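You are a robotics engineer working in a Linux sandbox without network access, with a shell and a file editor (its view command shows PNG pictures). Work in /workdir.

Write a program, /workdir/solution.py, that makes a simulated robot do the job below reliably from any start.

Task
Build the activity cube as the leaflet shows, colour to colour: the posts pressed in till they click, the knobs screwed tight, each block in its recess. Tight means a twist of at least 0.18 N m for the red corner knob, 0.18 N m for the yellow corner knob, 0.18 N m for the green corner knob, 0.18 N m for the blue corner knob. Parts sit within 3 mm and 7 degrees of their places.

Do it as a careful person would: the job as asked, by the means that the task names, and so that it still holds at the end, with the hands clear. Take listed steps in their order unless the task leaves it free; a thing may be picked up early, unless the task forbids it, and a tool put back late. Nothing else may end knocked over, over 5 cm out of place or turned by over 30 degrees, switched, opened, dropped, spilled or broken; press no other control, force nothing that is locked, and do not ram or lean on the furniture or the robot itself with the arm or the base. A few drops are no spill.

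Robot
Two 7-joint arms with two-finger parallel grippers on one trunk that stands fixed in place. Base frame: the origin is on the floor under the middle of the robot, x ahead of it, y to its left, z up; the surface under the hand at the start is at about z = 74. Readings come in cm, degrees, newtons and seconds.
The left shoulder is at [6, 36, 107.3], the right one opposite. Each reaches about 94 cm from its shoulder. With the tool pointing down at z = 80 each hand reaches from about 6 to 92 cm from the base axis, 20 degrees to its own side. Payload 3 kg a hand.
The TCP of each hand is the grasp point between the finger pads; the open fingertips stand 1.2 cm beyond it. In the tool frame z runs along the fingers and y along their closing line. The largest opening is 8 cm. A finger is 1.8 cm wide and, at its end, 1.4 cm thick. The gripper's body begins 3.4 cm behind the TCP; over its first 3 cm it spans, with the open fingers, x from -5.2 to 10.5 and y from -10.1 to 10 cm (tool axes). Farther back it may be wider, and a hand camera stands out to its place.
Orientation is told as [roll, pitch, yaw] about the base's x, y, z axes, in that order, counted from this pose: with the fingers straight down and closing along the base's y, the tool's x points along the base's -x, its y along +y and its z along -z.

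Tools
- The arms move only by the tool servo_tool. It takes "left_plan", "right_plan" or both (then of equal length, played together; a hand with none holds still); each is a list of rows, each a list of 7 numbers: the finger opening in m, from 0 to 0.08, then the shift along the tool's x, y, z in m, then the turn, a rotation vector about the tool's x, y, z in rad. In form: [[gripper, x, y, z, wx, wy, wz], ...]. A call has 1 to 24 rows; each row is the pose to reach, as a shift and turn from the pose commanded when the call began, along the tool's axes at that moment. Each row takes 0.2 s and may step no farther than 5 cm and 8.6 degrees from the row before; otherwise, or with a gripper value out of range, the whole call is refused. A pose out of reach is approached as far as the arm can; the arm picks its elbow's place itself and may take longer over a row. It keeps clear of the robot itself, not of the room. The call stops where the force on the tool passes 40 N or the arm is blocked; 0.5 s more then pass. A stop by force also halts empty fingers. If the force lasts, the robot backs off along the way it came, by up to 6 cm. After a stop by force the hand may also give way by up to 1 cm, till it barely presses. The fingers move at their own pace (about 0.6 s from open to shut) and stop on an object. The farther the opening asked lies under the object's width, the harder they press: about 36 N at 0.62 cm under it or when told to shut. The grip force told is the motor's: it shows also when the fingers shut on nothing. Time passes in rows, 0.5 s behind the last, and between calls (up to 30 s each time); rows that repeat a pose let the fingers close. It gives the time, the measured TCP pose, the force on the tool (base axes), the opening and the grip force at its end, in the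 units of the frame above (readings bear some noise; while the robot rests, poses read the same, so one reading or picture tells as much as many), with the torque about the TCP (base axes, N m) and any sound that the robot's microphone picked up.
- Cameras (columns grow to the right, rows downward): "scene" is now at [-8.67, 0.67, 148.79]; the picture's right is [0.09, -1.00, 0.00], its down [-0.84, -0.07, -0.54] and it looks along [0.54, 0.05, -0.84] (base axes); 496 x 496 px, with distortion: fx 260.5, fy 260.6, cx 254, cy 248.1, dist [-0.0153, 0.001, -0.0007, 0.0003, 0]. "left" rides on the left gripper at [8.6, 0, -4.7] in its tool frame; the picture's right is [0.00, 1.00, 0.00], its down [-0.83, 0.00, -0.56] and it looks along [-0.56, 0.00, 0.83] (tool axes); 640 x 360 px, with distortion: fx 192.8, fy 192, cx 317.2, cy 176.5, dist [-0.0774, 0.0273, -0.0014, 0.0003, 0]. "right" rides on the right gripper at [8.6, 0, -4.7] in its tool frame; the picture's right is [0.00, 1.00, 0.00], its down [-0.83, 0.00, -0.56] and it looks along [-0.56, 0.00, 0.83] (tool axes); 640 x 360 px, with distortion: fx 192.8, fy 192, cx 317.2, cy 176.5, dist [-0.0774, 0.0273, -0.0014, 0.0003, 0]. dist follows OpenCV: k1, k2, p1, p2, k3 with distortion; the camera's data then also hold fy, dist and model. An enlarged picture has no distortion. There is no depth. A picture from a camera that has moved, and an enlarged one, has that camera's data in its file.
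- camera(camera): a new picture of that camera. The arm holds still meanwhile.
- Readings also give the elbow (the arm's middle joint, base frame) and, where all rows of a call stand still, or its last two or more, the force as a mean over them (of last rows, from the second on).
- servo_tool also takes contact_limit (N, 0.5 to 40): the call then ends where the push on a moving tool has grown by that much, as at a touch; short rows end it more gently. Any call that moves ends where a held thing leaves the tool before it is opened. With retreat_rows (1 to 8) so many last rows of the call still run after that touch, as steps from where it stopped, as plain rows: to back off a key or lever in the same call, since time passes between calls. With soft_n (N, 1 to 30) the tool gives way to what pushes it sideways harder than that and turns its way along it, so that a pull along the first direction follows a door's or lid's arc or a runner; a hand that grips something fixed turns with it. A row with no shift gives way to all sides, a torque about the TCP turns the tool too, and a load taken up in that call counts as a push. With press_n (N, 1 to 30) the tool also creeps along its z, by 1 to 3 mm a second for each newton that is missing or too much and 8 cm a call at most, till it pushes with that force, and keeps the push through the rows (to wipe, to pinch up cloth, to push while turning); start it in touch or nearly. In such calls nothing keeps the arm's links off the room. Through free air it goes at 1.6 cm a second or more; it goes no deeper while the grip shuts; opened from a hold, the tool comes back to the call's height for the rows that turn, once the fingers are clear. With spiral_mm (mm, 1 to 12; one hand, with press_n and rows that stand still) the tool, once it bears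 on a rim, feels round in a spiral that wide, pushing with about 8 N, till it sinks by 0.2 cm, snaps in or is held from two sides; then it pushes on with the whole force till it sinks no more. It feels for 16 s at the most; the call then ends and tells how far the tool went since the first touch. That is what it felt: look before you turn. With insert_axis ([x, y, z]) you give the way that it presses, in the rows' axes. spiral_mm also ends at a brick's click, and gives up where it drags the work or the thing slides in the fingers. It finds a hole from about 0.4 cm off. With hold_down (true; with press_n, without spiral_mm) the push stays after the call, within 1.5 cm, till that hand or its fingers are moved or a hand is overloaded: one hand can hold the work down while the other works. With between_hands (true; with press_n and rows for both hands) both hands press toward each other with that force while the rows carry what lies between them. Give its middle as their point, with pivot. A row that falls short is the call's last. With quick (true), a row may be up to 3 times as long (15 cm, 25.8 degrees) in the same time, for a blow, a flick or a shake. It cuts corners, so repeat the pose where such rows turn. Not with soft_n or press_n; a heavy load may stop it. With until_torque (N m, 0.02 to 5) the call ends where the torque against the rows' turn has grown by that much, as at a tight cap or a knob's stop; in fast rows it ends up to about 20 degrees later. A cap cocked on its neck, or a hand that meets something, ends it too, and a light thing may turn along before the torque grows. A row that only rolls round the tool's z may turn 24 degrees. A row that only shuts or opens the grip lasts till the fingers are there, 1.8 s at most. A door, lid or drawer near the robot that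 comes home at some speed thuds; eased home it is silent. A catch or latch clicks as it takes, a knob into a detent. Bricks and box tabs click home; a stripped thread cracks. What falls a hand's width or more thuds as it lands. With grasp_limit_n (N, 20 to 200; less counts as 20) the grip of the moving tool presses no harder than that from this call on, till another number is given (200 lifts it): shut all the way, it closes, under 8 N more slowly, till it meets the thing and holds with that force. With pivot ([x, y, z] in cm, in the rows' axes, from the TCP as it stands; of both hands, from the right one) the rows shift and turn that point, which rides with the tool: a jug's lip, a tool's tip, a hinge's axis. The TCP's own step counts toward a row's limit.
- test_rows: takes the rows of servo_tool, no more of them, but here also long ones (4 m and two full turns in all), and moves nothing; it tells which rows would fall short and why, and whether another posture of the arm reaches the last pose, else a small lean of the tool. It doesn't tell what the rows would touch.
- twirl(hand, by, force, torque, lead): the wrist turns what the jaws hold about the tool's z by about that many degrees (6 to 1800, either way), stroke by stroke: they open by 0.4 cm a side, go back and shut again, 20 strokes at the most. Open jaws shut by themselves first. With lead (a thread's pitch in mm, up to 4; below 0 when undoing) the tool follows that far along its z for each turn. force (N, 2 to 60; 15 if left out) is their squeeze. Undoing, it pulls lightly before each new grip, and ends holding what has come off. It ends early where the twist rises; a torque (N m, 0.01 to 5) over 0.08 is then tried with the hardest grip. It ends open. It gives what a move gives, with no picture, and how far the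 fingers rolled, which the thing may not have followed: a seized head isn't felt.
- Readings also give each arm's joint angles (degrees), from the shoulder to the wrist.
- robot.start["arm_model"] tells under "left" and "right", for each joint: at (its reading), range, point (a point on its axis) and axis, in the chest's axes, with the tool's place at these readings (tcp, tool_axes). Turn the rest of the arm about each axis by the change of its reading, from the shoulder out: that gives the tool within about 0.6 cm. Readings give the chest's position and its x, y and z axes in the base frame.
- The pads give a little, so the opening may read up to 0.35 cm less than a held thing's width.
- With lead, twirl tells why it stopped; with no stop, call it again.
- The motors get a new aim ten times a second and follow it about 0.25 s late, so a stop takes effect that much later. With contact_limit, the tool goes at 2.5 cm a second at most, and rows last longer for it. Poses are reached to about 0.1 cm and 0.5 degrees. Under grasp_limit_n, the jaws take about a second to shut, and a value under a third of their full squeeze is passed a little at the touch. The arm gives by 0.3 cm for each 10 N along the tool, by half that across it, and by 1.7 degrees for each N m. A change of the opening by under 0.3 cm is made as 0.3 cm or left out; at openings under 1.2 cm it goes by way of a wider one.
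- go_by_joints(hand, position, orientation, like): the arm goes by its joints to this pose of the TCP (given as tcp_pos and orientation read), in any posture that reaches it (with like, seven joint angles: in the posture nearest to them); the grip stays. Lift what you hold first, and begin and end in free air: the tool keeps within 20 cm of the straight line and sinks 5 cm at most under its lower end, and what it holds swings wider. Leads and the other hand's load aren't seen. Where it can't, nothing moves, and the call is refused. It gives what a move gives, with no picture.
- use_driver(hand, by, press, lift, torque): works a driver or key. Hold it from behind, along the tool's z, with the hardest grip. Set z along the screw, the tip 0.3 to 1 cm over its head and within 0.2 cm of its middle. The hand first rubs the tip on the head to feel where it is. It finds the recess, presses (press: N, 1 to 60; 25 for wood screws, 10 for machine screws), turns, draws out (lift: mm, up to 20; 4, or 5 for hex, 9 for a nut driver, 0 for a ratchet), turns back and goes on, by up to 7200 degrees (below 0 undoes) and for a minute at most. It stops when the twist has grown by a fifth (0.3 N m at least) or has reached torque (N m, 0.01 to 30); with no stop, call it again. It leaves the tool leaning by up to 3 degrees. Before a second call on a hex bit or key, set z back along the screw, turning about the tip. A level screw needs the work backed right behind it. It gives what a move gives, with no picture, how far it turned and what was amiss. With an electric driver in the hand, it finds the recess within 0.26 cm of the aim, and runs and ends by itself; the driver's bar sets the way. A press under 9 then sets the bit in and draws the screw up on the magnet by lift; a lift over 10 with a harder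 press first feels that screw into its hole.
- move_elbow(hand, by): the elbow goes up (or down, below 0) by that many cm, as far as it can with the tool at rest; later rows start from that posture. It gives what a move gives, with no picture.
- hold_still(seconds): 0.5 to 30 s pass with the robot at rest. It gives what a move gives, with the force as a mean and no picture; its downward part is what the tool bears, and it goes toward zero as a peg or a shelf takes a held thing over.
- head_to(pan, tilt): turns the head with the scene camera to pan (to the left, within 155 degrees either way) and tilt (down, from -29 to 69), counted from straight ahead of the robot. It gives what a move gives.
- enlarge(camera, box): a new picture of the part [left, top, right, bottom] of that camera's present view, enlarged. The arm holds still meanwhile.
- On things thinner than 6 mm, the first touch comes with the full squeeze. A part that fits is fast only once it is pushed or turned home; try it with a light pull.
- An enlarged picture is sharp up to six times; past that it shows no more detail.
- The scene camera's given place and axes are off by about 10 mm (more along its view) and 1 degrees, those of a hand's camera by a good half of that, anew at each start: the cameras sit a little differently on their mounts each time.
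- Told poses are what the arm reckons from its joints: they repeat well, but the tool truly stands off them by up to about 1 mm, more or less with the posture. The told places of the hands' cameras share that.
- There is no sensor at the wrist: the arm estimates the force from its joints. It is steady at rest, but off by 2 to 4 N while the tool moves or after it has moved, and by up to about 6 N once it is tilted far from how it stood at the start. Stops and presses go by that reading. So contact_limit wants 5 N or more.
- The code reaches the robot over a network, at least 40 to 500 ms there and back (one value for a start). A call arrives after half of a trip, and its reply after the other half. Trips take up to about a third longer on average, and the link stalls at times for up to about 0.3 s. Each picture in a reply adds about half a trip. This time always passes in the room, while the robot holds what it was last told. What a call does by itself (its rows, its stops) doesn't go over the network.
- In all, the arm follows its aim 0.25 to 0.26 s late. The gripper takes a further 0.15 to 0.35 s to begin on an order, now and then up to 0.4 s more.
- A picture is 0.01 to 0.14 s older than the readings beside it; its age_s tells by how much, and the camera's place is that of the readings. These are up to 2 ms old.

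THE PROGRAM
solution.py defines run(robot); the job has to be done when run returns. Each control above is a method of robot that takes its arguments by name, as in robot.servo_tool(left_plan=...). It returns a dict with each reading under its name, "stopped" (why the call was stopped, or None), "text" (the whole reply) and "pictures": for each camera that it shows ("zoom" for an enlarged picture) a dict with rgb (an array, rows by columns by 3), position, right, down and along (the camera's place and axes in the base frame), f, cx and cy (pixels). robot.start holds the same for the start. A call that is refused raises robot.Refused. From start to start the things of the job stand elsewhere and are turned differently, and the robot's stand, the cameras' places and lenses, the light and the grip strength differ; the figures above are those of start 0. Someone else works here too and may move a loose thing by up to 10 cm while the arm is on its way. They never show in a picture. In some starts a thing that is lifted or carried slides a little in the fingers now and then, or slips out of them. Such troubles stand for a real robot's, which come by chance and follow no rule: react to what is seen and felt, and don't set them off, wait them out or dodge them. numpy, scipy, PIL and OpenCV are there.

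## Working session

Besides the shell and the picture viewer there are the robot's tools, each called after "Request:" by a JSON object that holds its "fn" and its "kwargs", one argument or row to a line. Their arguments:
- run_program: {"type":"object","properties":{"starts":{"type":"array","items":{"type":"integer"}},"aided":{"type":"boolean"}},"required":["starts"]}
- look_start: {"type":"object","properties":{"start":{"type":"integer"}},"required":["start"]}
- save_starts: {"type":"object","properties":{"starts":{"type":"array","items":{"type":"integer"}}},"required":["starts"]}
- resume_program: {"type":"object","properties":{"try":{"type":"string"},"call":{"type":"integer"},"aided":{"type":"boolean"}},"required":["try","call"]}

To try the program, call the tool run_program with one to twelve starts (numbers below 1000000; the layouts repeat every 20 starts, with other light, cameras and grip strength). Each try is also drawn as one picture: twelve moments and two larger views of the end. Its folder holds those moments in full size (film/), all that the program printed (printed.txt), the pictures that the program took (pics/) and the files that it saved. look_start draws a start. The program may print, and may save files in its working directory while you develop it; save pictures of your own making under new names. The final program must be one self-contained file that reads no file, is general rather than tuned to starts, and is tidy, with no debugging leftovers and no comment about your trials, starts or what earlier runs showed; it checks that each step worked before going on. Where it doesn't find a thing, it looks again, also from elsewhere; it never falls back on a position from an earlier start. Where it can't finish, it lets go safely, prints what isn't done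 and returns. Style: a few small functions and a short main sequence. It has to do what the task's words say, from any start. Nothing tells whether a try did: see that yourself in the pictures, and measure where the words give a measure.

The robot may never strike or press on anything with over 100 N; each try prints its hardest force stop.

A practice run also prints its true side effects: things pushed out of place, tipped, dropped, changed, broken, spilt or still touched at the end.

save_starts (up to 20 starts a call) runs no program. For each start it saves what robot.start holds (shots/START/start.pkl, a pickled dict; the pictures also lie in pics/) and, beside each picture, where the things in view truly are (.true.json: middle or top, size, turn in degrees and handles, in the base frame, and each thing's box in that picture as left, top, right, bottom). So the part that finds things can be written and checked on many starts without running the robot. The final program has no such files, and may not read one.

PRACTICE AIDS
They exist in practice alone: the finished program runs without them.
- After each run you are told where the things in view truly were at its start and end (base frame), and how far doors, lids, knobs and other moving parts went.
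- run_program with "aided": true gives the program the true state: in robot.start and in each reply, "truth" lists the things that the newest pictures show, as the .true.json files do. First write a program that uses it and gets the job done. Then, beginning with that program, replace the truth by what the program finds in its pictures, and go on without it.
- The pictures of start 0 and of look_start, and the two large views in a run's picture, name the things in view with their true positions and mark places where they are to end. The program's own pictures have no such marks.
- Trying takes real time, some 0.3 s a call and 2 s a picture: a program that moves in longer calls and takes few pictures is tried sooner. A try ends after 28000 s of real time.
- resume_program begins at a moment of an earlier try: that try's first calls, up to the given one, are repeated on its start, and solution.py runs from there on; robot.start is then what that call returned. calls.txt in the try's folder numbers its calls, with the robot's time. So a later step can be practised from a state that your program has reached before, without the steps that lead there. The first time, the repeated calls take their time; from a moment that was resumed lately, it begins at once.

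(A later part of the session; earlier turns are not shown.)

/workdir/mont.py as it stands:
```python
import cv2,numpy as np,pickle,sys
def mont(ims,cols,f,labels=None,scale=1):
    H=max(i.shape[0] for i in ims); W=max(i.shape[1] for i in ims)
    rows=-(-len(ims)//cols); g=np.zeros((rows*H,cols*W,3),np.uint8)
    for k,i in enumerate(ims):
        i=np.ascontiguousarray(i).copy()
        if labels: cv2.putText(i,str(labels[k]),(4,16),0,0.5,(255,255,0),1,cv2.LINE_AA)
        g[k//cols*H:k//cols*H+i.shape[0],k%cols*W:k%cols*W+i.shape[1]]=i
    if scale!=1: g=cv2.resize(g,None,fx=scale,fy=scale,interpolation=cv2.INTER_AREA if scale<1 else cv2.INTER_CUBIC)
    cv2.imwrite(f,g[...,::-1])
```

```bash
cd /workdir; sed -n 1,420p cube.py
```

```text
"""Builds the activity cube: posts, panels, lid, knobs and blocks, in the leaflet's order.

Every part is a few coloured convex bodies. It is found roughly by the head camera, then exactly by laying its
outline on the pictures of the hand that takes it. Lengths are in cm, angles in degrees, poses are 4 x 4.
"""
import cv2
import numpy as np
from numpy.linalg import inv, norm
from scipy.ndimage import gaussian_filter1d
from scipy.optimize import least_squares
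from scipy.spatial import ConvexHull
from scipy.spatial.transform import Rotation


class Setback(Exception):
    """A step did not work; it may be tried again."""


def require(condition, trouble):
    if not condition:
        raise Setback(trouble)


# ---------------------------------------------------------------- poses

def frame(x=0.0, y=0.0, z=0.0, yaw=0.0, pitch=0.0, roll=0.0):
    pose = np.eye(4)
    pose[:3, :3] = Rotation.from_euler("xyz", [roll, pitch, yaw], degrees=True).as_matrix()
    pose[:3, 3] = x, y, z
    return pose


def tool(*place, **named):
    """A tool pose; without turns the fingers point down and close along y."""
    return frame(*place, **named) @ np.diag([-1.0, 1.0, -1.0, 1.0])


def nudge(step):
    """The pose of a shift and a rotation vector."""
    pose = frame(*step[:3])
    pose[:3, :3] = Rotation.from_rotvec(step[3:6], degrees=True).as_matrix()
    return pose


def step_of(pose):
    return np.r_[pose[:3, 3], Rotation.from_matrix(pose[:3, :3]).as_rotvec(degrees=True)]


def carry(pose, points):
    return np.asarray(points, float) @ pose[:3, :3].T + pose[:3, 3]


def yaw_of(pose):
    return np.degrees(np.arctan2(-pose[0, 1], pose[1, 1]))


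def wrap(angle, period=360.0):
    return (angle + period / 2) % period - period / 2


# ---------------------------------------------------------------- shapes: lists of (colour, convex body)

TABLE, TRAY = 74.0, 74.4
CORNERS = {"blue": (1, 1), "green": (1, -1), "yellow": (-1, -1), "red": (-1, 1)}
HUES = {"red": (2, 16), "orange": (24, 11), "wood": (36, 12), "yellow": (50, 10), "green": (118, 22),
        "teal": (176, 15), "blue": (218, 15), "purple": (263, 17), "pink": (334, 17)}


def ring(sides, radius, z, turn=0.0, at=(0.0, 0.0)):
    angle = np.radians(turn + np.arange(sides) * 360 / sides)
    return np.c_[at[0] + radius * np.cos(angle), at[1] + radius * np.sin(angle), np.full(sides, z)]


def prism(sides, levels, turn=0.0):
    return np.vstack([ring(sides, radius, z, turn) for z, radius in levels])


def box(xs, ys, zs):
    return np.array([[x, y, z] for x in xs for y in ys for z in zs], float)


def plate(height, spacing, radius):
    """The base or the lid: a wooden slab with a coloured disc near each corner."""
    slab = np.vstack([ring(16, 1.2, z, at=7.6 * np.array(s)) for s in CORNERS.values() for z in (0, height)])
    return [(c, ring(32, radius, height, at=spacing * np.array(s))) for c, s in CORNERS.items()] + [("wood", slab)]


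def moved(shape, pose):
    return [(colour, carry(pose, body)) for colour, body in shape]


def bodies(shape, pose):
    return [carry(pose, body) for _, body in shape]


def flat(body):
    return np.linalg.matrix_rank(body - body[0], 1e-6) < 3


def blocked(eye, points, body):
    """Which points lie in or behind the convex body, seen from the eye."""
    if flat(body):
        return np.zeros(len(points), bool)
    planes = ConvexHull(body).equations
    start = planes[:, :3] @ eye + planes[:, 3] + 0.03
    rate = (points - eye) @ planes[:, :3].T
    cut = -start / np.where(np.abs(rate) < 1e-9, 1e-9, rate)
    return np.where(rate < 0, cut, 0).max(1) < np.where(rate >= 0, cut, 1).min(1).clip(None, 1)


# ---------------------------------------------------------------- seeing

def camera_pose(picture):
    pose = frame(*picture["position"])
    axes = np.array([picture["right"], picture["down"], picture["along"]]).T
    pose[:3, :3] = Rotation.from_matrix(axes).as_matrix()
    return pose


class View:
    """An enlarged picture, with its camera's pose corrected by `fix`."""

    def __init__(self, picture, fix):
        self.rgb = picture["rgb"].astype(np.float32)
        self.told = camera_pose(picture)
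        self.pose = self.told @ fix
        self.f, self.centre = picture["f"], np.array([picture["cx"], picture["cy"]]) - 0.5
        self.hsv = cv2.cvtColor(cv2.GaussianBlur(self.rgb, (0, 0), 0.8) / 255, cv2.COLOR_RGB2HSV)
        self.tints = {}

    def project(self, points, pose=None):
        local = carry(inv(self.pose if pose is None else pose), points)
        depth = np.maximum(local[..., 2], 0.5)
        return self.centre + self.f * local[..., :2] / depth[..., None], depth

    def ground(self, pixels, z):
        rays = np.c_[(pixels - self.centre) / self.f, np.ones(len(pixels))] @ self.pose[:3, :3].T
        return self.pose[:3, 3] + rays * ((z - self.pose[2, 3]) / np.minimum(rays[:, 2:], -1e-3))

    def tint(self, colour):
        """How much each pixel is of this colour, 0 to 1."""
        if colour not in self.tints:
            hue, spread = HUES[colour]
            near = np.exp(-0.5 * (wrap(self.hsv[..., 0] - hue) / spread) ** 4)
            strength = self.hsv[..., 1] if colour != "wood" else np.minimum(self.hsv[..., 1], 2.4 - 3 * self.hsv[..., 1])
            self.tints[colour] = np.float32(near * strength.clip(0) * np.clip(self.hsv[..., 2] * 8, 0, 1))
        return self.tints[colour]

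    def shows(self, pixels, margin=2):
        return np.all((pixels > margin) & (pixels < np.array(self.rgb.shape[1::-1]) - 1 - margin), axis=-1)


def zoom_on(robot, camera, lens, local, margin):
    """An enlarged picture of these points (in the camera's axes), with a margin round them."""
    rays = np.vstack([(local[:, :2] + d) / np.maximum(local[:, 2:], 2) for d in (-margin, margin)]).clip(-1.8, 1.8)
    square = (rays ** 2).sum(1, keepdims=True).clip(0, 2)
    bent = rays * (1 + lens["dist"][0] * square + lens["dist"][1] * square ** 2)
    size = np.array(lens["rgb"].shape[1::-1])
    pixels = (bent * lens["f"] + [lens["cx"], lens["cy"]]).clip(0, size)
    half = size * np.clip((np.ptp(pixels, axis=0) / size).max(), 1 / 6, 0.9) / 2
    middle = np.clip((pixels.min(0) + pixels.max(0)) / 2, half, size - half)
    window = np.r_[middle - half, middle + half].round().astype(int).tolist()
    return robot.enlarge(camera=camera, box=window)["pictures"]["zoom"]


def sample(image, pixels):
    pixels = pixels.astype(np.float32)
    return cv2.remap(image, pixels[..., 0], pixels[..., 1], cv2.INTER_LINEAR, borderMode=cv2.BORDER_REPLICATE)


def hull_of(view, points):
    pixels = view.project(points)[0]
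    return pixels, cv2.convexHull(pixels.astype(np.float32), returnPoints=False)[:, 0]


def covered(polygon, pixels):
    edges = np.roll(polygon, -1, 0) - polygon
    to = pixels[:, None] - polygon
    return np.all(edges[:, 0] * to[..., 1] - edges[:, 1] * to[..., 0] > 0, axis=1)


def facing(view, shape, pose):
    """The shape without the flat faces that are seen edge-on or hidden by its own colourless bodies."""
    eye = carry(inv(pose), view.pose[:3, 3])

    def shown(face):
        middle = face.mean(0)
        steep = abs(np.linalg.svd(face - middle)[2][2] @ (eye - middle)) > 0.12 * norm(eye - middle)
        return steep and not any(blocked(eye, middle[None], body)[0] for colour, body in shape if colour is None)

    return [(colour, body) for colour, body in shape if not flat(body) or shown(body)]


def outline(view, shape, pose, hidden):
    """For each body: its colour, points on its visible outline, their outward directions, pixels and weights."""
    shape = facing(view, shape, pose)
    placed = bodies(shape, pose)
    hulls = [hull_of(view, body) for body in placed]
    for k, (colour, body) in enumerate(shape):
        if colour is None:
            continue
        pixels, order = hulls[k]
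        points, normals, weights = [], [], []
        for a, b in zip(order, np.roll(order, -1)):
            edge = pixels[b] - pixels[a]
            length = norm(edge) + 1e-9
            count = int(np.clip(length / 4, 1, 60))
            points.append(body[a] + (np.arange(count)[:, None] + 0.5) / count * (body[b] - body[a]))
            normals.append(np.tile([edge[1] / length, -edge[0] / length], (count, 1)))
            weights += [min(1, 4 / count)] * count
        points, normals, weights = np.vstack(points), np.vstack(normals), np.array(weights)
        at, depth = view.project(carry(pose, points))
        keep = view.shows(at, 5) & (depth > 2)
        for other, (corners, around) in enumerate(hulls):
            if other != k and shape[other][0] == colour:
                keep &= ~covered(corners[around], at + 3 * normals)
        for other in [b for b, (tone, _) in zip(placed, shape) if tone != colour] + list(hidden):
            if keep.any():
                keep[keep] = ~blocked(view.pose[:3, 3], carry(pose, points[keep]), other)
        if keep.any():
            yield colour, points[keep], normals[keep], at[keep], weights[keep]


def trace(view, shape, pose, reach, hidden=()):
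    """Where the picture shows the outline, within `reach` cm: rows of model point, normal, pixel, found, weight."""
    marks = [np.zeros((0, 9))]
    for colour, points, normals, at, weights in outline(view, shape, pose, hidden):
        span = int(np.clip(reach * view.f / view.project(carry(pose, points))[1].mean(), 3, 80))
        steps = np.arange(-span - 4, span + 5)
        tint = sample(view.tint(colour), at[:, None] + steps[:, None] * normals[:, None])
        drop = -gaussian_filter1d(tint, 1.0, axis=1, order=1)[:, 4:-4]
        best = (drop * np.exp(-0.5 * (steps[4:-4] / span) ** 2)).argmax(1)
        rows = np.arange(len(best))
        inner, outer = tint[rows, best + 1], tint[rows, best + 7]
        found = (inner - outer > 0.12) & (outer < 0.65 * inner)
        at = at + (best - span)[:, None] * normals
        for _ in range(3):
            strip = sample(view.rgb, at[:, None] + np.arange(-3, 4.1, 0.5)[:, None] * normals[:, None])
            inside, outside = strip[:, :2].mean(1), strip[:, -3:].mean(1) + 1
            own = inside - outside * ((inside * outside).sum(1) / (outside ** 2).sum(1))[:, None]
            share = np.einsum("nkc,nc->nk", strip[:, 1:12], own) / ((own ** 2).sum(1)[:, None] + 1)
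            at = at + (0.5 * np.clip(share, 0, 1).sum(1) - 2.75)[:, None] * normals
        marks.append(np.c_[points, normals, at, found, weights])
    return np.vstack(marks)


def misfit(view, marks, pose, camera=None):
    """How far each mark lies off the model's outline, in cm."""
    pixels, depth = view.project(carry(pose, marks[:, :3]), camera)
    return ((pixels - marks[:, 5:7]) * marks[:, 3:5]).sum(1) * depth / view.f


def adjust(errors, weights, slack, scale):
    """Robust least squares; `slack` is how far each unknown may be expected to go, 0 for not at all."""
    slack = np.asarray(slack, float)
    free = slack > 0

    def spread(x):
        full = np.zeros(len(slack))
        full[free] = x * slack[free]
        return full

    def cost(x):
        e = errors(spread(x)) / scale
        return np.r_[np.sign(e) * np.sqrt(np.log1p(e * e) * weights * min(1, 60 / weights.sum())), x]

    return spread(least_squares(cost, np.zeros(free.sum()), max_nfev=30).x)


STANDING = (1, 1, 0, 0, 0, 20)


def fit(view, shape, guess, slack=STANDING, hidden=(), reach=0.6):
    """The pose that lays the shape's outline on the picture, and the share of the outline that agrees."""
    pose = guess
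    for span in (reach, reach / 2, 0.15, 0.1):
        marks = trace(view, shape, pose, span, hidden)
        good = marks[marks[:, 7] > 0]
        if len(good) < 12:
            return guess, 0.0
        step = adjust(lambda x: misfit(view, good, guess @ nudge(x)) + x[6], good[:, 8], (*slack, 0.02), span / 4)
        pose = guess @ nudge(step)
    close = 0.03 + view.project(pose[:3, 3])[1] / view.f
    return pose, float(good[np.abs(misfit(view, good, pose) + step[6]) < close, 8].sum() / marks[:, 8].sum())


def search(view, shape, guess, radius, turn):
    """Rough poses within `radius` and `turn` of the guess, with their scores, by correlation in a top view."""
    points = np.vstack(bodies([b for b in shape if b[0]], guess))
    colours = {colour for colour, _ in shape} - {None, "wood"}
    extent = norm(points[:, :2] - guess[:2, 3], axis=1).max()
    cell, z = (0.2 if extent * radius < 50 else 0.4), points[:, 2].mean()
    count = int(turn / min(15, 50 / extent))
    poses = [frame(*guess[:3, 3], yaw) @ frame(*-guess[:3, 3]) @ guess for yaw in np.linspace(-turn, turn, 2 * count + 1)]
    shadows = [[(colour, view.ground(view.project(carry(pose, body))[0], z)[:, :2] - guess[:2, 3])
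                for colour, body in facing(view, shape, pose) if colour in colours] for pose in poses]
    half = int(min(25, max([1] + [np.abs(corners).max() for shadow in shadows for _, corners in shadow])) / cell) + 6
    span = int(radius / cell)
    line = np.arange(-half - span, half + span + 1) * cell
    grid = np.stack([*np.meshgrid(line + guess[0, 3], line + guess[1, 3]), np.full((len(line),) * 2, z)], -1)
    pixels = view.project(grid)[0]
    tops = {c: np.float32(np.minimum(sample(view.tint(c), pixels), 0.6) * view.shows(pixels)) for c in colours}
    scores = np.zeros((len(poses), 2 * span + 1, 2 * span + 1), np.float32)
    for score, shadow in zip(scores, shadows):
        for colour in dict(shadow):
            mask = np.zeros((2 * half + 1,) * 2, np.uint8)
            for tone, corners in shadow:
                if tone == colour:
                    cv2.fillConvexPoly(mask, cv2.convexHull(np.int32((corners / cell + half) * 8)), 1, shift=3)
            rim = cv2.dilate(mask, np.ones((3, 3)), iterations=round(0.8 / cell)) - mask
            template = np.float32(mask / max(1, mask.sum()) - rim / max(1, rim.sum()))
            score += cv2.matchTemplate(tops[colour], template, cv2.TM_CCORR) / len(tops)
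    best = scores.max(0)
    for _ in range(3):
        row, column = np.unravel_index(best.argmax(), best.shape)
        yield frame((column - span) * cell, (row - span) * cell) @ poses[scores[:, row, column].argmax()], best[row, column]
        cv2.circle(best, (int(column), int(row)), int(2 / cell), -1.0, -1)


def seek(view, shape, guess, radius, turn, slack=STANDING, hidden=()):
    """Search, then fit: the pose and the share of its outline that agrees."""
    best = guess, 0.0
    for rough, _ in search(view, shape, guess, radius, turn):
        best = max(best, fit(view, shape, rough, slack, hidden), key=lambda found: found[1])
        if best[1] > 0.6:
            break
    return best


# ---------------------------------------------------------------- the robot

class Head:
    """The scene camera, which overlooks the table."""

    def __init__(self, robot):
        self.robot, self.fix = robot, np.eye(4)
        robot.head_to(pan=0, tilt=50)
        self.lens = robot.camera(camera="scene")["pictures"]["scene"]
        self.told = camera_pose(self.lens)

    def look(self, points, margin):
        return View(zoom_on(self.robot, "scene", self.lens, carry(inv(self.told), points), margin), self.fix)

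    def agree(self, seen, true):
        """Corrects the camera's pose by one thing whose pose is known better."""
        self.fix = inv(self.told) @ true @ inv(seen) @ self.told @ self.fix

    def survey(self, shape, period, z):
        """Likely poses of the shape anywhere on the table, the likeliest first."""
        found = []
        for side in (-1, 1):
            view = self.look(box((26, 84), (0, 52 * side), (TABLE, TABLE + 10)), 4)
            for x, y, _ in box((41, 69), (13 * side, 39 * side), (0,)):
                found += [(score, pose, view) for pose, score in search(view, shape, frame(x, y, z), 15, period / 2)]
        ranked = []
        for _, rough, view in sorted(found, key=lambda f: -f[0])[:6]:
            rough, score = next(search(view, shape, rough, 2, min(15, period / 2)))
            pose, share = fit(view, shape, rough)
            if score > 0.08 and all(norm(pose[:2, 3] - other[:2, 3]) > 2 for _, other in ranked):
                ranked.append((score * share, pose))
        return [pose for _, pose in sorted(ranked, key=lambda r: -r[0])]


class Arm:
    """One arm with its gripper and camera."""

    def __init__(self, robot, side):
        self.robot, self.side, self.reply = robot, side, robot.start
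        self.sign = 1 if side == "left" else -1
        self.easy_yaw = -50 * self.sign
        self.opening, self.holding, self.parked, self.clicked = 8.0, None, False, False
        self.lens = robot.start["pictures"][side]
        self.mount, self.fix = inv(self.pose) @ camera_pose(self.lens), np.eye(4)

    @property
    def pose(self):
        return tool(*self.reply[self.side + "_tcp_pos"], *self.reply[self.side + "_orientation"][::-1])

    @property
    def width(self):
        return self.reply[self.side + "_width"]

    def call(self, name, **arguments):
        self.reply, self.parked = getattr(self.robot, name)(**arguments), False
        self.clicked |= "snap" in self.reply["text"]
        stopped = self.reply["stopped"] or ""
        if self.holding and ("left the tool" in stopped or self.width < self.holding - 0.45):
            self.holding = None
            raise Setback("it slipped out of the fingers")
        return stopped

    def play(self, steps, **options):
        rows = [[self.opening / 100, *(s[:3] / 100), *np.radians(s[3:])] for s in steps]
        return self.call("servo_tool", **{self.side + "_plan": np.array(rows).tolist()}, **options)

    def go(self, target, stride=4.0, rest=2, **options):
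        """Straight to the pose. Only a move with a contact limit may end early; then it tells so."""
        for _ in range(6):
            step = step_of(inv(self.pose) @ target)
            count = int(max(1, np.ceil(norm(step[:3]) / stride), np.ceil(norm(step[3:]) / 8)))
            stopped = self.play([step * min(1, (k + 1) / count) for k in range(count + rest)][:24], **options)
            require(not stopped or "contact_limit" in options, "the arm was stopped on its way: " + stopped)
            if stopped or count + rest <= 24:
                return bool(stopped)

    def settle(self, target, tip):
        """Goes to the pose and corrects till the point `tip` of the tool is there."""
        self.go(target)
        for _ in range(3):
            off = carry(target, tip) - carry(self.pose, tip)
            if norm(off[:2]) < 0.04:
                return
            self.go(frame(*0.8 * off) @ self.pose)
        require(norm(off) < 0.3, "the place is out of reach")

    def lower(self, by, stride, limit):
        """Down till it touches something; tells whether it did."""
        return self.go(frame(z=-by) @ self.pose, stride, rest=1, contact_limit=limit)

    def rise(self, height):
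```

```bash
cd /workdir; sed -n 420,900p cube.py
```

```text
    def rise(self, height):
        if self.pose[2, 3] < height - 0.5:
            self.go(frame(z=height - self.pose[2, 3]) @ self.pose, rest=0)

    def travel(self, target, height):
        """Up to the height, across, and down to the pose, turning the wrist the way it has room."""
        self.rise(height)
        if abs(wrap(yaw_of(self.pose) - self.easy_yaw) - wrap(yaw_of(target) - self.easy_yaw)) > 170:
            self.go(tool(*self.pose[:3, 3], self.easy_yaw), rest=0)
        if target[2, 3] < height - 0.5:
            self.go(frame(z=height - target[2, 3]) @ target, rest=0)
        self.go(target)

    def park(self):
        """Out of the head camera's way, and back to the upright posture that the arm drifts from as it works."""
        if not self.parked:
            place = [42, 45 * self.sign, 105]
            self.travel(tool(*place), 100)
            self.call("go_by_joints", hand=self.side, position=place, orientation=[0, 0, 0],
                      like=[14 * self.sign, -30, 0, 152, 0, 58, 14 * self.sign])
        self.parked = True

    def grip(self, opening, **options):
        self.opening, self.holding = opening, None
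        return self.play([np.zeros(6)] * 4, **options)

    def fingers(self):
        """Room round both fingers, where no outline can be trusted."""
        inner = self.width / 2 - 0.1
        return [carry(self.pose, box((-1.05, 1.05), (s * inner, s * (inner + 1.8)), (-4, 1.35))) for s in (-1, 1)]

    def look(self, shape, pose, margin=1.0):
        local = carry(inv(self.pose @ self.mount @ self.fix), np.vstack(bodies(shape, pose)))
        return View(zoom_on(self.robot, self.side, self.lens, local, margin), self.fix)

    def calibrate(self, shape, pose):
        """Finds how the camera really sits on the hand from views of a thing that lies still; returns its pose."""
        seen = []
        for x, y, height, yaw in ((-3, 0, 27, 0), (-1, 9, 17, 0), (-1, -8, 17, 0), (-1, 0, 17, 70), (-7, 0, 17, 0),
                                  (1, 2, 17, -90), (-8, 2, 25, -90), (0, 0, 22, -170), (0, 0, 22, -45)):
            self.go(tool(pose[0, 3] + x, pose[1, 3] + y * self.sign, TABLE + height, yaw * self.sign), rest=3)
            view = self.look(shape, pose, 1.5 if seen else 4)
            there, share = seek(view, shape, pose, 5, 10, (1, 1, 1, 2, 2, 5))
            require(share > 0.4, "the base is not where it was seen")
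            pose = pose if seen else frame(*there[:2, 3], TABLE, yaw_of(there))
            marks = trace(view, shape, there, 0.12)
            seen.append((view, marks[marks[:, 7] > 0][::2]))

        def errors(step):
            return np.concatenate([misfit(v, m, pose @ nudge(step[6:]), v.told @ nudge(step[:6])) for v, m in seen])

        weights = np.concatenate([marks[:, 8] for _, marks in seen])
        step = adjust(errors, weights, (3, 3, 3, 6, 6, 6, 3, 3, 0, 0, 0, 10), 0.05)
        require(np.percentile(np.abs(errors(step)), 85) < 0.1, "the views of the base disagree")
        self.fix = nudge(step[:6])
        return pose @ nudge(step[6:])


# ---------------------------------------------------------------- the parts

class Part:
    """shape, grasp: in its own frame, foot at z = 0. seat: in the cube's frame. period: turn that changes nothing."""
    stand_off = (0, 0, 9)       # from the grasp to the first look at it
    last_look = 3.0             # height over the grasp of the last look
    pick_yaw = place_yaw = 0    # of the hand, where nothing is in its way
    swivel = 0.3                # how far it may sit turned about the fingers
    play = 0.4                  # it is in if it ends no higher over its seat than this

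    @property
    def waiting(self):
        """Its shape where it waits on the tray."""
        return getattr(self, "stand", self.shape)

    def fasten(self, arm):
        pass

    def added_to(self, model, seat):
        """The cube's model with this part in it."""
        return model + moved(self.shape, seat)


class Post(Part):
    period, width, entry, last_look, play = 90, 2.2, 1.2, 5.0, 0.35
    grasp = tool(z=9.1)

    def __init__(self, colour):
        self.name, self.seat = colour + " post", frame(*6.8 * np.array(CORNERS[colour]), 0.8)
        rib = np.vstack([box((.36, 1.1), (.36, 1.1), (0, 9.13)), box((.52, 1.1), (.52, 1.1), (9.63,))])
        core, foot = box((-.6, .6), (-.6, .6), (0, 9.63)), box((-1.1, 1.1), (-1.1, 1.1), (0, 1.2))
        self.shape = [(colour, body) for body in [rib * (i, j, 1) for i, j in CORNERS.values()] + [core, foot]]
        self.shape.append((None, prism(8, [(9.63, .5), (12.1, .5)])))
        self.stand = [(colour, np.maximum(body, (-9, -9, 2.1))) for colour, body in self.shape[:5]]
        self.stand += [self.shape[-1], (None, box((-2, 2), (-2, 2), (0, 2.3)))]

    def fasten(self, arm):
        for push in (12, 17, 22, 26, 30, 30):
            if not arm.clicked:
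                arm.play([np.zeros(6)] * 5, press_n=push)
        if not arm.clicked:
            arm.lower(1.5, 0.07, 40)
        require(arm.clicked, "it did not click")


class Panel(Part):
    period, width, entry, play, stand_off, pick_yaw, place_yaw = 180, 0.6, 8.5, 0.7, (0, -7, 8), 90, 45
    grasp = tool(z=7.5, yaw=90)

    def __init__(self, colour, x, y):
        self.name, self.seat = colour + " panel", frame(6.8 * x, 6.8 * y, 2.0, 90 * y)
        board = box((-.28, .28), (-6.1, 6.1), (0, 8.4))
        faces = [(colour, box((x,), (-6.07, 6.07), (0.03, 8.37))) for x in (-.28, .28)]
        rims = [("wood", board[side]) for side in (board[:, 2] > 0, board[:, 1] > 0, board[:, 1] < 0)]
        self.shape = faces + rims + [(None, board)]

    def added_to(self, model, seat):
        return model + moved(self.shape[-1:], seat)


class Lid(Part):
    name, period, width, entry, swivel = "lid", 360, 2.35, 2.4, 3
    grasp, seat = tool(z=3.1), frame(z=10.5)
    shape = plate(1.42, 6.8, 1.745) + [(None, prism(12, [(1.4, 1.2), (4, 1.2)]))]

    def added_to(self, model, seat):
        return moved(self.shape, seat)


class Knob(Part):
    period, width, entry, pick_yaw, play = 45, 2.6, 1.0, 90, 1.1
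    grasp = tool(z=1.5)

    def __init__(self, colour):
        self.name, self.seat = colour + " knob", frame(*6.8 * np.array(CORNERS[colour]), 11.92)
        self.shape = [(colour, prism(8, [(0, 1.14), (.22, 1.357), (1.55, 1.357), (1.84, 1.18), (2, .7)], 22.5))]

    def fasten(self, arm):
        arm.holding = None
        for _ in range(4):
            stopped = arm.call("twirl", hand=arm.side, by=1800, lead=1.25, torque=0.3)
            if stopped:
                break
        require("twist" in stopped, "it did not get tight")


class Block(Part):
    entry, play = 0.8, 0.3

    def __init__(self, colour, sides, radius, x, y):
        self.name, self.seat, self.period = colour + " block", frame(x, y, 11.12), 360 / sides
        turn, inner = 45 * (sides == 4), radius * np.cos(np.pi / sides)
        bevel = radius * (1 - 0.1 / inner)
        self.shape = [(colour, prism(sides, [(0, bevel), (.1, radius), (2.9, radius), (3, bevel)], turn))]
        if sides == 3:
            self.width, self.grasp = radius + inner, tool((radius - inner) / 2, 0, 2.6, 90)
        else:
            self.width, self.grasp = 2 * inner, tool(z=2.6)
        self.pick_yaw, self.place_yaw = -90, -90 * bool(y)


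BASE = plate(2.0, 3.94, 1.11)
PARTS = ([Post(colour) for colour in CORNERS]
         + [Panel("pink", 0, 1), Panel("teal", 1, 0), Panel("purple", 0, -1), Panel("orange", -1, 0), Lid()]
         + [Knob(colour) for colour in CORNERS]
         + [Block("yellow", 6, 1.668, 0, 5), Block("green", 3, 2.086, 4.65, 0),
            Block("blue", 4, 1.904, 0, -5), Block("red", 32, 1.47, -5, 0)])

# ---------------------------------------------------------------- the work

CLEAR = 90.0                    # over the top of everything but the leaflet
REACH = 77.5                    # from a shoulder, with the fingers down and some room to spare
HAND = np.vstack([box((-3.2, 3.2), np.linspace(-10, 10, 5), (-3.4,)), box((-5.2, 7, 10.5), (-4, 4), (-3.4,))])


class Bench:
    """The robot, and what it knows of the cube: its pose and what it looks like so far."""

    def __init__(self, robot):
        self.left, self.right = self.arms = Arm(robot, "left"), Arm(robot, "right")
        self.head = Head(robot)
        self.model, self.cube = BASE, None

    def survey(self, shape, period, z):
        for arm in self.arms:
            arm.park()
        return self.head.survey(shape, period, z)

    def find_cube(self):
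        found = self.survey(self.model, 360, TABLE)
        require(found, "the cube is not to be seen")
        self.cube = found[0]

    def track(self, arm, hidden=()):
        """Measures the cube with this hand's camera; tells whether it was there."""
        view, hidden = arm.look(self.model, self.cube), arm.fingers() + list(hidden)
        guess = frame(*self.cube[:2, 3], TABLE, yaw_of(self.cube))
        pose, share = fit(view, self.model, guess, (1, 1, 0.05, 0, 0, 5), hidden)
        if share < 0.6:
            pose, share = max((pose, share), seek(view, self.model, guess, 3, 10, hidden=hidden), key=lambda f: f[1])
        if share > 0.45:
            self.cube = pose
        return share > 0.45

    def calibrate(self, arm):
        self.find_cube()
        seen, self.cube = self.cube, arm.calibrate(BASE, self.cube)
        self.head.agree(seen, self.cube)

    def overreach(self):
        """How far the cube has to come nearer for both hands to reach all its corners."""
        posts = carry(self.cube, box((-6.8, 6.8), (-6.8, 6.8), (0,)))
        return (posts[:, 0] - 6 - np.sqrt(REACH ** 2 - (posts[:, 1] + 36) ** 2)).max()

    def draw_near(self):
        """Slides the bare base toward the robot, with two fingers behind its far edge."""
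        arm = self.left
        for _ in range(4):
            arm.opening = 8.0
            arm.travel(tool(*self.cube[:2, 3], CLEAR), CLEAR)
            require(self.track(arm), "the base is not where it was seen")
            if self.overreach() < 0.5:
                return
            behind = frame(*self.cube[:3, 3], wrap(yaw_of(self.cube), 90)) @ tool(10.5, 0, 1.8)
            arm.travel(frame(z=3) @ behind, CLEAR - 5)
            require(not arm.lower(3, 0.5, 10), "something is in the way behind the base")
            pull = self.overreach() + 0.3
            arm.go(frame(-pull - 0.8) @ arm.pose, 0.4, contact_limit=20)
            arm.go(frame(1) @ arm.pose)
            self.cube = frame(-pull) @ self.cube
        raise Setback("the base stays out of reach")

    def turned(self, part, pose, yaw, avoid_cube, choice=0):
        """The same place of the part, turned so that the hand has about this yaw and room beside the cube."""
        def cost(option):
            hand = option @ part.grasp
            gaps = np.abs(carry(inv(self.cube) @ hand, HAND)[:, :2]).max(1) - 8.8
            return abs(wrap(yaw_of(hand) - yaw)) + 100 * avoid_cube * max(0, 1 - gaps.min())

        options = sorted((pose @ frame(yaw=a) for a in np.arange(0, 360, part.period)), key=cost)
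        return options[choice % len(options)]


def inspect(bench, arm, part, guess):
    """Looks at a likely place from above; the part's pose, or None."""
    arm.opening = part.width + 1.6
    guess = bench.turned(part, guess, part.pick_yaw, False)
    arm.travel(guess @ part.grasp @ frame(*np.multiply(part.stand_off, (1, -1, -1))), CLEAR + 2)
    view = arm.look(part.waiting, guess, 3)
    pose, share = seek(view, part.waiting, guess, 3, min(part.period / 2, 60), hidden=arm.fingers())
    return pose if share > 0.35 else None


def locate(bench, part):
    """The arm that is to take the part, and the part's pose as that arm's camera shows it."""
    empty = []
    for _ in range(3):
        guesses = [guess for guess in bench.survey(part.waiting, part.period, TRAY)
                   if all(norm(guess[:2, 3] - place) > 1 for place in empty)]
        require(guesses, "it is not to be seen")
        arm = bench.left if guesses[0][1, 3] > bench.cube[1, 3] else bench.right
        pose = inspect(bench, arm, part, guesses[0])
        if pose is not None:
            return arm, pose
        empty.append(guesses[0][:2, 3])
    raise Setback("it is not to be seen")


def pick(bench, part):
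    """Takes the part; returns the arm and the part's pose in its hand."""
    arm, pose = locate(bench, part)
    pose = bench.turned(part, pose, part.pick_yaw, isinstance(part, (Knob, Block)))
    arm.go(frame(z=arm.pose[2, 3] - (pose @ part.grasp)[2, 3]) @ pose @ part.grasp, rest=0)
    arm.go(frame(z=part.last_look) @ pose @ part.grasp)
    pose, share = fit(arm.look(part.waiting, pose), part.waiting, pose, hidden=arm.fingers())
    require(share > 0.3, "it is no longer where it was")
    arm.settle(frame(z=2.5) @ pose @ part.grasp, (0, 0, 0))
    arm.lower(2.5, 0.5, 10)
    require(abs(arm.pose[2, 3] - (pose @ part.grasp)[2, 3]) < 0.3, "the fingers met something beside it")
    off = step_of(inv(arm.pose) @ pose @ part.grasp)
    arm.grip(0)
    require(abs(arm.width - part.width) < 0.3, "the fingers did not close on it")
    arm.holding, arm.clicked = part.width, False
    arm.go(frame(z=3) @ arm.pose, 0.5, rest=0)
    return arm, nudge(off * (1, 0, 1, 0, 1, 0)) @ inv(part.grasp)


def in_hand(arm, part, held, level_known):
    """The part's pose in the hand, as the hand's camera shows it now."""
    view = arm.look(part.shape, arm.pose @ held)
    hand = view.told @ inv(arm.mount)
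    slack = (.3, .1, .04, .3, 2, part.swivel) if level_known else (.04, .1, .4, .3, 2, part.swivel)
    pose, share = fit(view, moved(part.shape, held), hand, slack, arm.fingers(), 0.5)
    require(share > 0.25, "it cannot be made out in the hand")
    return inv(hand) @ pose @ held


def place(bench, arm, part, held):
    """Sets the held part into its seat; returns the seat in the cube's frame."""
    height = CLEAR + part.grasp[2, 3]
    seat = inv(bench.cube) @ bench.turned(part, bench.cube @ part.seat, part.place_yaw, False)
    aside = frame(*seat[:2, 3] * 0.6 * isinstance(part, Panel), part.entry + 2.5)
    for attempt in range(4):
        arm.travel(bench.cube @ aside @ seat @ inv(held), height if attempt == 0 else 0)
        if not isinstance(part, Lid) and not bench.track(arm, bodies(part.shape, arm.pose @ held)):
            bench.find_cube()
            arm.travel(bench.cube @ aside @ seat @ inv(held), height)
            continue
        held = in_hand(arm, part, held, attempt > 0)
        if isinstance(part, Panel):
            arm.go(bench.cube @ seat @ frame(z=part.entry + 2.5) @ inv(held), rest=0)
        arm.settle(bench.cube @ seat @ frame(z=part.entry + 0.4) @ inv(held), held[:3, 3])

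        def gap():
            return (inv(bench.cube @ seat) @ arm.pose @ held)[2, 3]

        if not arm.lower(min(gap() + 0.25, 2.0), 0.1, 8) and gap() > 0:
            arm.lower(gap() + 0.25, 0.35, 10)
        if gap() > part.play and attempt:
            arm.play([np.zeros(6)] * 4, press_n=8, spiral_mm=3)
        if gap() < part.play:
            return seat, held
        arm.go(frame(z=part.entry + 2.5 - gap()) @ arm.pose, 1.0)
    raise Setback("it does not go into its place")


def check(bench, arm, part, seat):
    """Looks whether the part sits where it belongs."""
    arm.rise(arm.pose[2, 3] + 5)
    if isinstance(part, Panel):
        arm.go(frame(*(bench.cube[:2, 3] - arm.pose[:2, 3]), 3) @ arm.pose)
    else:
        arm.go(frame(z=1) @ arm.pose)
    bench.model, before = part.added_to(bench.model, seat), bench.model
    bench.track(arm)
    there = bench.cube @ seat
    view = arm.look(part.shape, there)
    hidden = arm.fingers() + ([] if isinstance(part, Lid) else bodies(before, bench.cube))
    pose, share = seek(view, part.shape, there, 0.4, 22 * isinstance(part, Knob), (.1, .1, .5, 2, 2, 10), hidden)
    return step_of(inv(there) @ pose), share


def install(bench, part):
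    if isinstance(part, Lid):
        bench.right.park()
        bench.left.travel(bench.cube @ part.seat @ frame(z=5) @ part.grasp, CLEAR + 2)
        require(bench.track(bench.left), "the cube is not where it was")
    arm, held = pick(bench, part)
    seat, held = place(bench, arm, part, held)
    part.fasten(arm)
    arm.grip(part.width + 1.4)
    check(bench, arm, part, seat)


def persist(bench, action, *arguments):
    """Does the step, and does it anew after a setback."""
    for attempts_left in (3, 2, 1, 0):
        try:
            return action(*arguments)
        except Setback as trouble:
            print("setback:", trouble)
            if not attempts_left or any(arm.holding for arm in bench.arms):
                raise
            for arm in bench.arms:
                if not arm.parked:
                    arm.grip(min(8.0, arm.width + 1.4))


def build(bench, todo):
    try:
        if bench.cube is None:
            persist(bench, bench.calibrate, bench.right)
            persist(bench, bench.calibrate, bench.left)
            persist(bench, bench.draw_near)
        while todo:
            persist(bench, install, bench, todo[0])
            todo.pop(0)
    except (Setback, bench.head.robot.Refused) as trouble:
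        print(f"Stopped, as {trouble}. Not done:", ", ".join(part.name for part in todo))
    for arm in bench.arms:
        arm.park()


def run(robot):
    build(Bench(robot), list(PARTS))
```

```bash
cd /workdir; cat dev.py; cat show.py
```

```text
"""logging wrapper"""
import sys,pickle,time,os,cv2,numpy as np
sys.path.insert(0,'/workdir')
import cube as C
np.set_printoptions(suppress=True,precision=2,linewidth=200)
LOG=[];SEEN=[];T=[0]
def log(*a): LOG.append('%4d '%T[0]+' '.join(str(x) for x in a))
def wrap(owner,name,after):
    f=getattr(owner,name)
    def g(*a,**k):
        r=f(*a,**k); after(r,sys._getframe(1),*a,**k); return r
    setattr(owner,name,g)
_call=C.Arm.call
def call(self,name,**k):
    try: return _call(self,name,**k)
    finally:
        r=self.reply; T[0]=r['time_s']
        extra=[l for l in r['text'].split('\n') if not l.startswith(('time_s','left','right','chest','head','stop'))]
        opt={a:b for a,b in k.items() if 'plan' not in a and a!='hand'}
        st=(r['stopped'] or '').replace('the force on the tool changed by as much as was asked','TOUCH').replace('; the commanded pose is now the measured one','')
        if 'TOUCH' in st: st=st[:st.index('TOUCH')+5]
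        line=(self.side[0],name[:5],opt or '',r[self.side+'_tcp_pos'],r[self.side+'_orientation'],'F',r[self.side+'_contact_force'],'w',self.width,st[:200],extra or '')
        log('!' if (st and 'TOUCH' not in st) or extra else ('.' if opt else ' '),*line)
C.Arm.call=call
def after_fit(r,fr,view,shape,guess,slack=None,hidden=(),reach=None):
    who=fr.f_code.co_name
    if who=='seek': who=fr.f_back.f_code.co_name
    if who in('calibrate',): return
    log('  fit',who,len(SEEN),C.step_of(r[0])[[0,1,2,5]] if who!='in_hand' else '','d',C.step_of(C.inv(guess)@r[0]),round(r[1],2))
    SEEN.append(dict(who=who,view=pack(view),shape=shape,guess=guess,pose=r[0],hidden=list(hidden),slack=slack,share=r[1],part=PART[0]))
PACK={}
def pack(v):
    if not hasattr(v,'packed'): v.packed=dict(png=cv2.imencode('.jpg',v.rgb.astype(np.uint8),[cv2.IMWRITE_JPEG_QUALITY,97,cv2.IMWRITE_JPEG_SAMPLING_FACTOR,cv2.IMWRITE_JPEG_SAMPLING_FACTOR_444])[1],told=v.told,pose=v.pose,f=v.f,centre=v.centre)
    return v.packed
def unpack(d,M=C):
    p=d['told']; return M.View(dict(rgb=cv2.imdecode(d['png'],1),position=p[:3,3],right=p[:3,0],down=p[:3,1],along=p[:3,2],f=d['f'],cx=d['centre'][0]+.5,cy=d['centre'][1]+.5),C.inv(p)@d['pose'])
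PART=['']
N=[0];STATES=[];MARK=False
def freeze(b):
    r=b.left.robot
    for o in (b.left,b.right,b.head): o.robot=None
    keep=[a.reply for a in b.arms]
    for a in b.arms: a.reply={k:v for k,v in a.reply.items() if k!='pictures'}
    try: return pickle.dumps(b)
    finally:
        for o in (b.left,b.right,b.head): o.robot=r
        for a,k in zip(b.arms,keep): a.reply=k
class Counter:
    def __init__(s,r): s._r=r
    def __getattr__(s,n):
        v=getattr(s._r,n)
        if n in('start','Refused') or not callable(v): return v
        def g(*a,**k): N[0]+=1; return v(*a,**k)
        return g
def resumed(folder,index):
    """main that goes on from a saved state"""
    st=pickle.load(open(folder+'/states.pkl','rb'))[index]
    def main(robot):
        b=pickle.loads(st['bench'])
        for o in (b.left,b.right,b.head): o.robot=robot
        N[0]=st['call']
        names=[p.name for p in C.PARTS]
        C.build(b,C.PARTS[names.index(st['part']):])
    return main
def hook():
    wrap(C,'fit',after_fit)
    wrap(C,'check',lambda r,fr,b,a,p,s: log('=  check',p.name,r))
    wrap(C.Arm,'calibrate',lambda r,fr,s,*a: log('=  calib',s.side,C.step_of(s.fix),C.step_of(r)))
    wrap(C,'place',lambda r,fr,b,a,p,h: log('=  placed',p.name,C.step_of(C.inv(b.cube@r[0])@a.pose@r[1]),'held',C.step_of(r[1]@C.inv(h))))
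    f=C.install
    def install(b,p):
        PART[0]=p.name; b.right.play([np.zeros(6)]) if MARK else None; log('= ',p.name,'call',N[0])
        STATES.append(dict(call=N[0],part=p.name,bench=freeze(b))); return f(b,p)
    C.install=install
    C.print=lambda *a: (log('!!',*a),print('%d'%T[0],PART[0],*a))
def run(robot,main=None):
    hook(); t=time.process_time()
    try: (main or C.run)(Counter(robot))
    finally:
        print('cpu',round(time.process_time()-t))
        open('log.txt','w').write('\n'.join(LOG)+'\n'); pickle.dump(SEEN,open('seen.pkl','wb')); pickle.dump(STATES,open('states.pkl','wb'))
"""python show.py RUN[_START] idx idx ... -> my/a.png"""
import sys,glob,pickle,cv2,numpy as np
sys.path.insert(0,'/workdir')
import cube as C, dev
from mont import mont
def folder(run):
    a=str(run).split('_'); return glob.glob(f'/workdir/runs/{int(a[0]):03d}_start'+(a[1] if len(a)>1 else '*'))[0]
def load(run): return pickle.load(open(folder(run)+'/seen.pkl','rb'))
def draw(view,shape,pose,hidden=()):
    im=view.rgb.astype(np.uint8).copy(); m=C.trace(view,shape,pose,.12,hidden)
    if len(m)==0: return im
    at=view.project(C.carry(pose,m[:,:3]))[0]; e=np.abs(C.misfit(view,m,pose)); close=.03+view.project(pose[:3,3])[1]/view.f
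    for a,k,x in zip(at,m,e): cv2.circle(im,tuple(np.int32(a*8)),8,(255,255,255) if k[7] and x<close else ((0,255,255) if k[7] else (0,0,0)),-1,cv2.LINE_AA,3)
    return im
if __name__=='__main__':
    S=load(sys.argv[1]); I=[int(a) for a in sys.argv[2:]]
    ims=[draw(dev.unpack(S[i]['view']),S[i]['shape'],S[i]['pose'],S[i]['hidden']) for i in I]
    mont(ims,2 if len(I) in(2,4) else 3,'/workdir/my/a.png',[f"{i} {S[i]['who']} {S[i]['part']} {S[i]['share']:.2f}" for i in I],scale=1 if len(I)<5 else .75)
```

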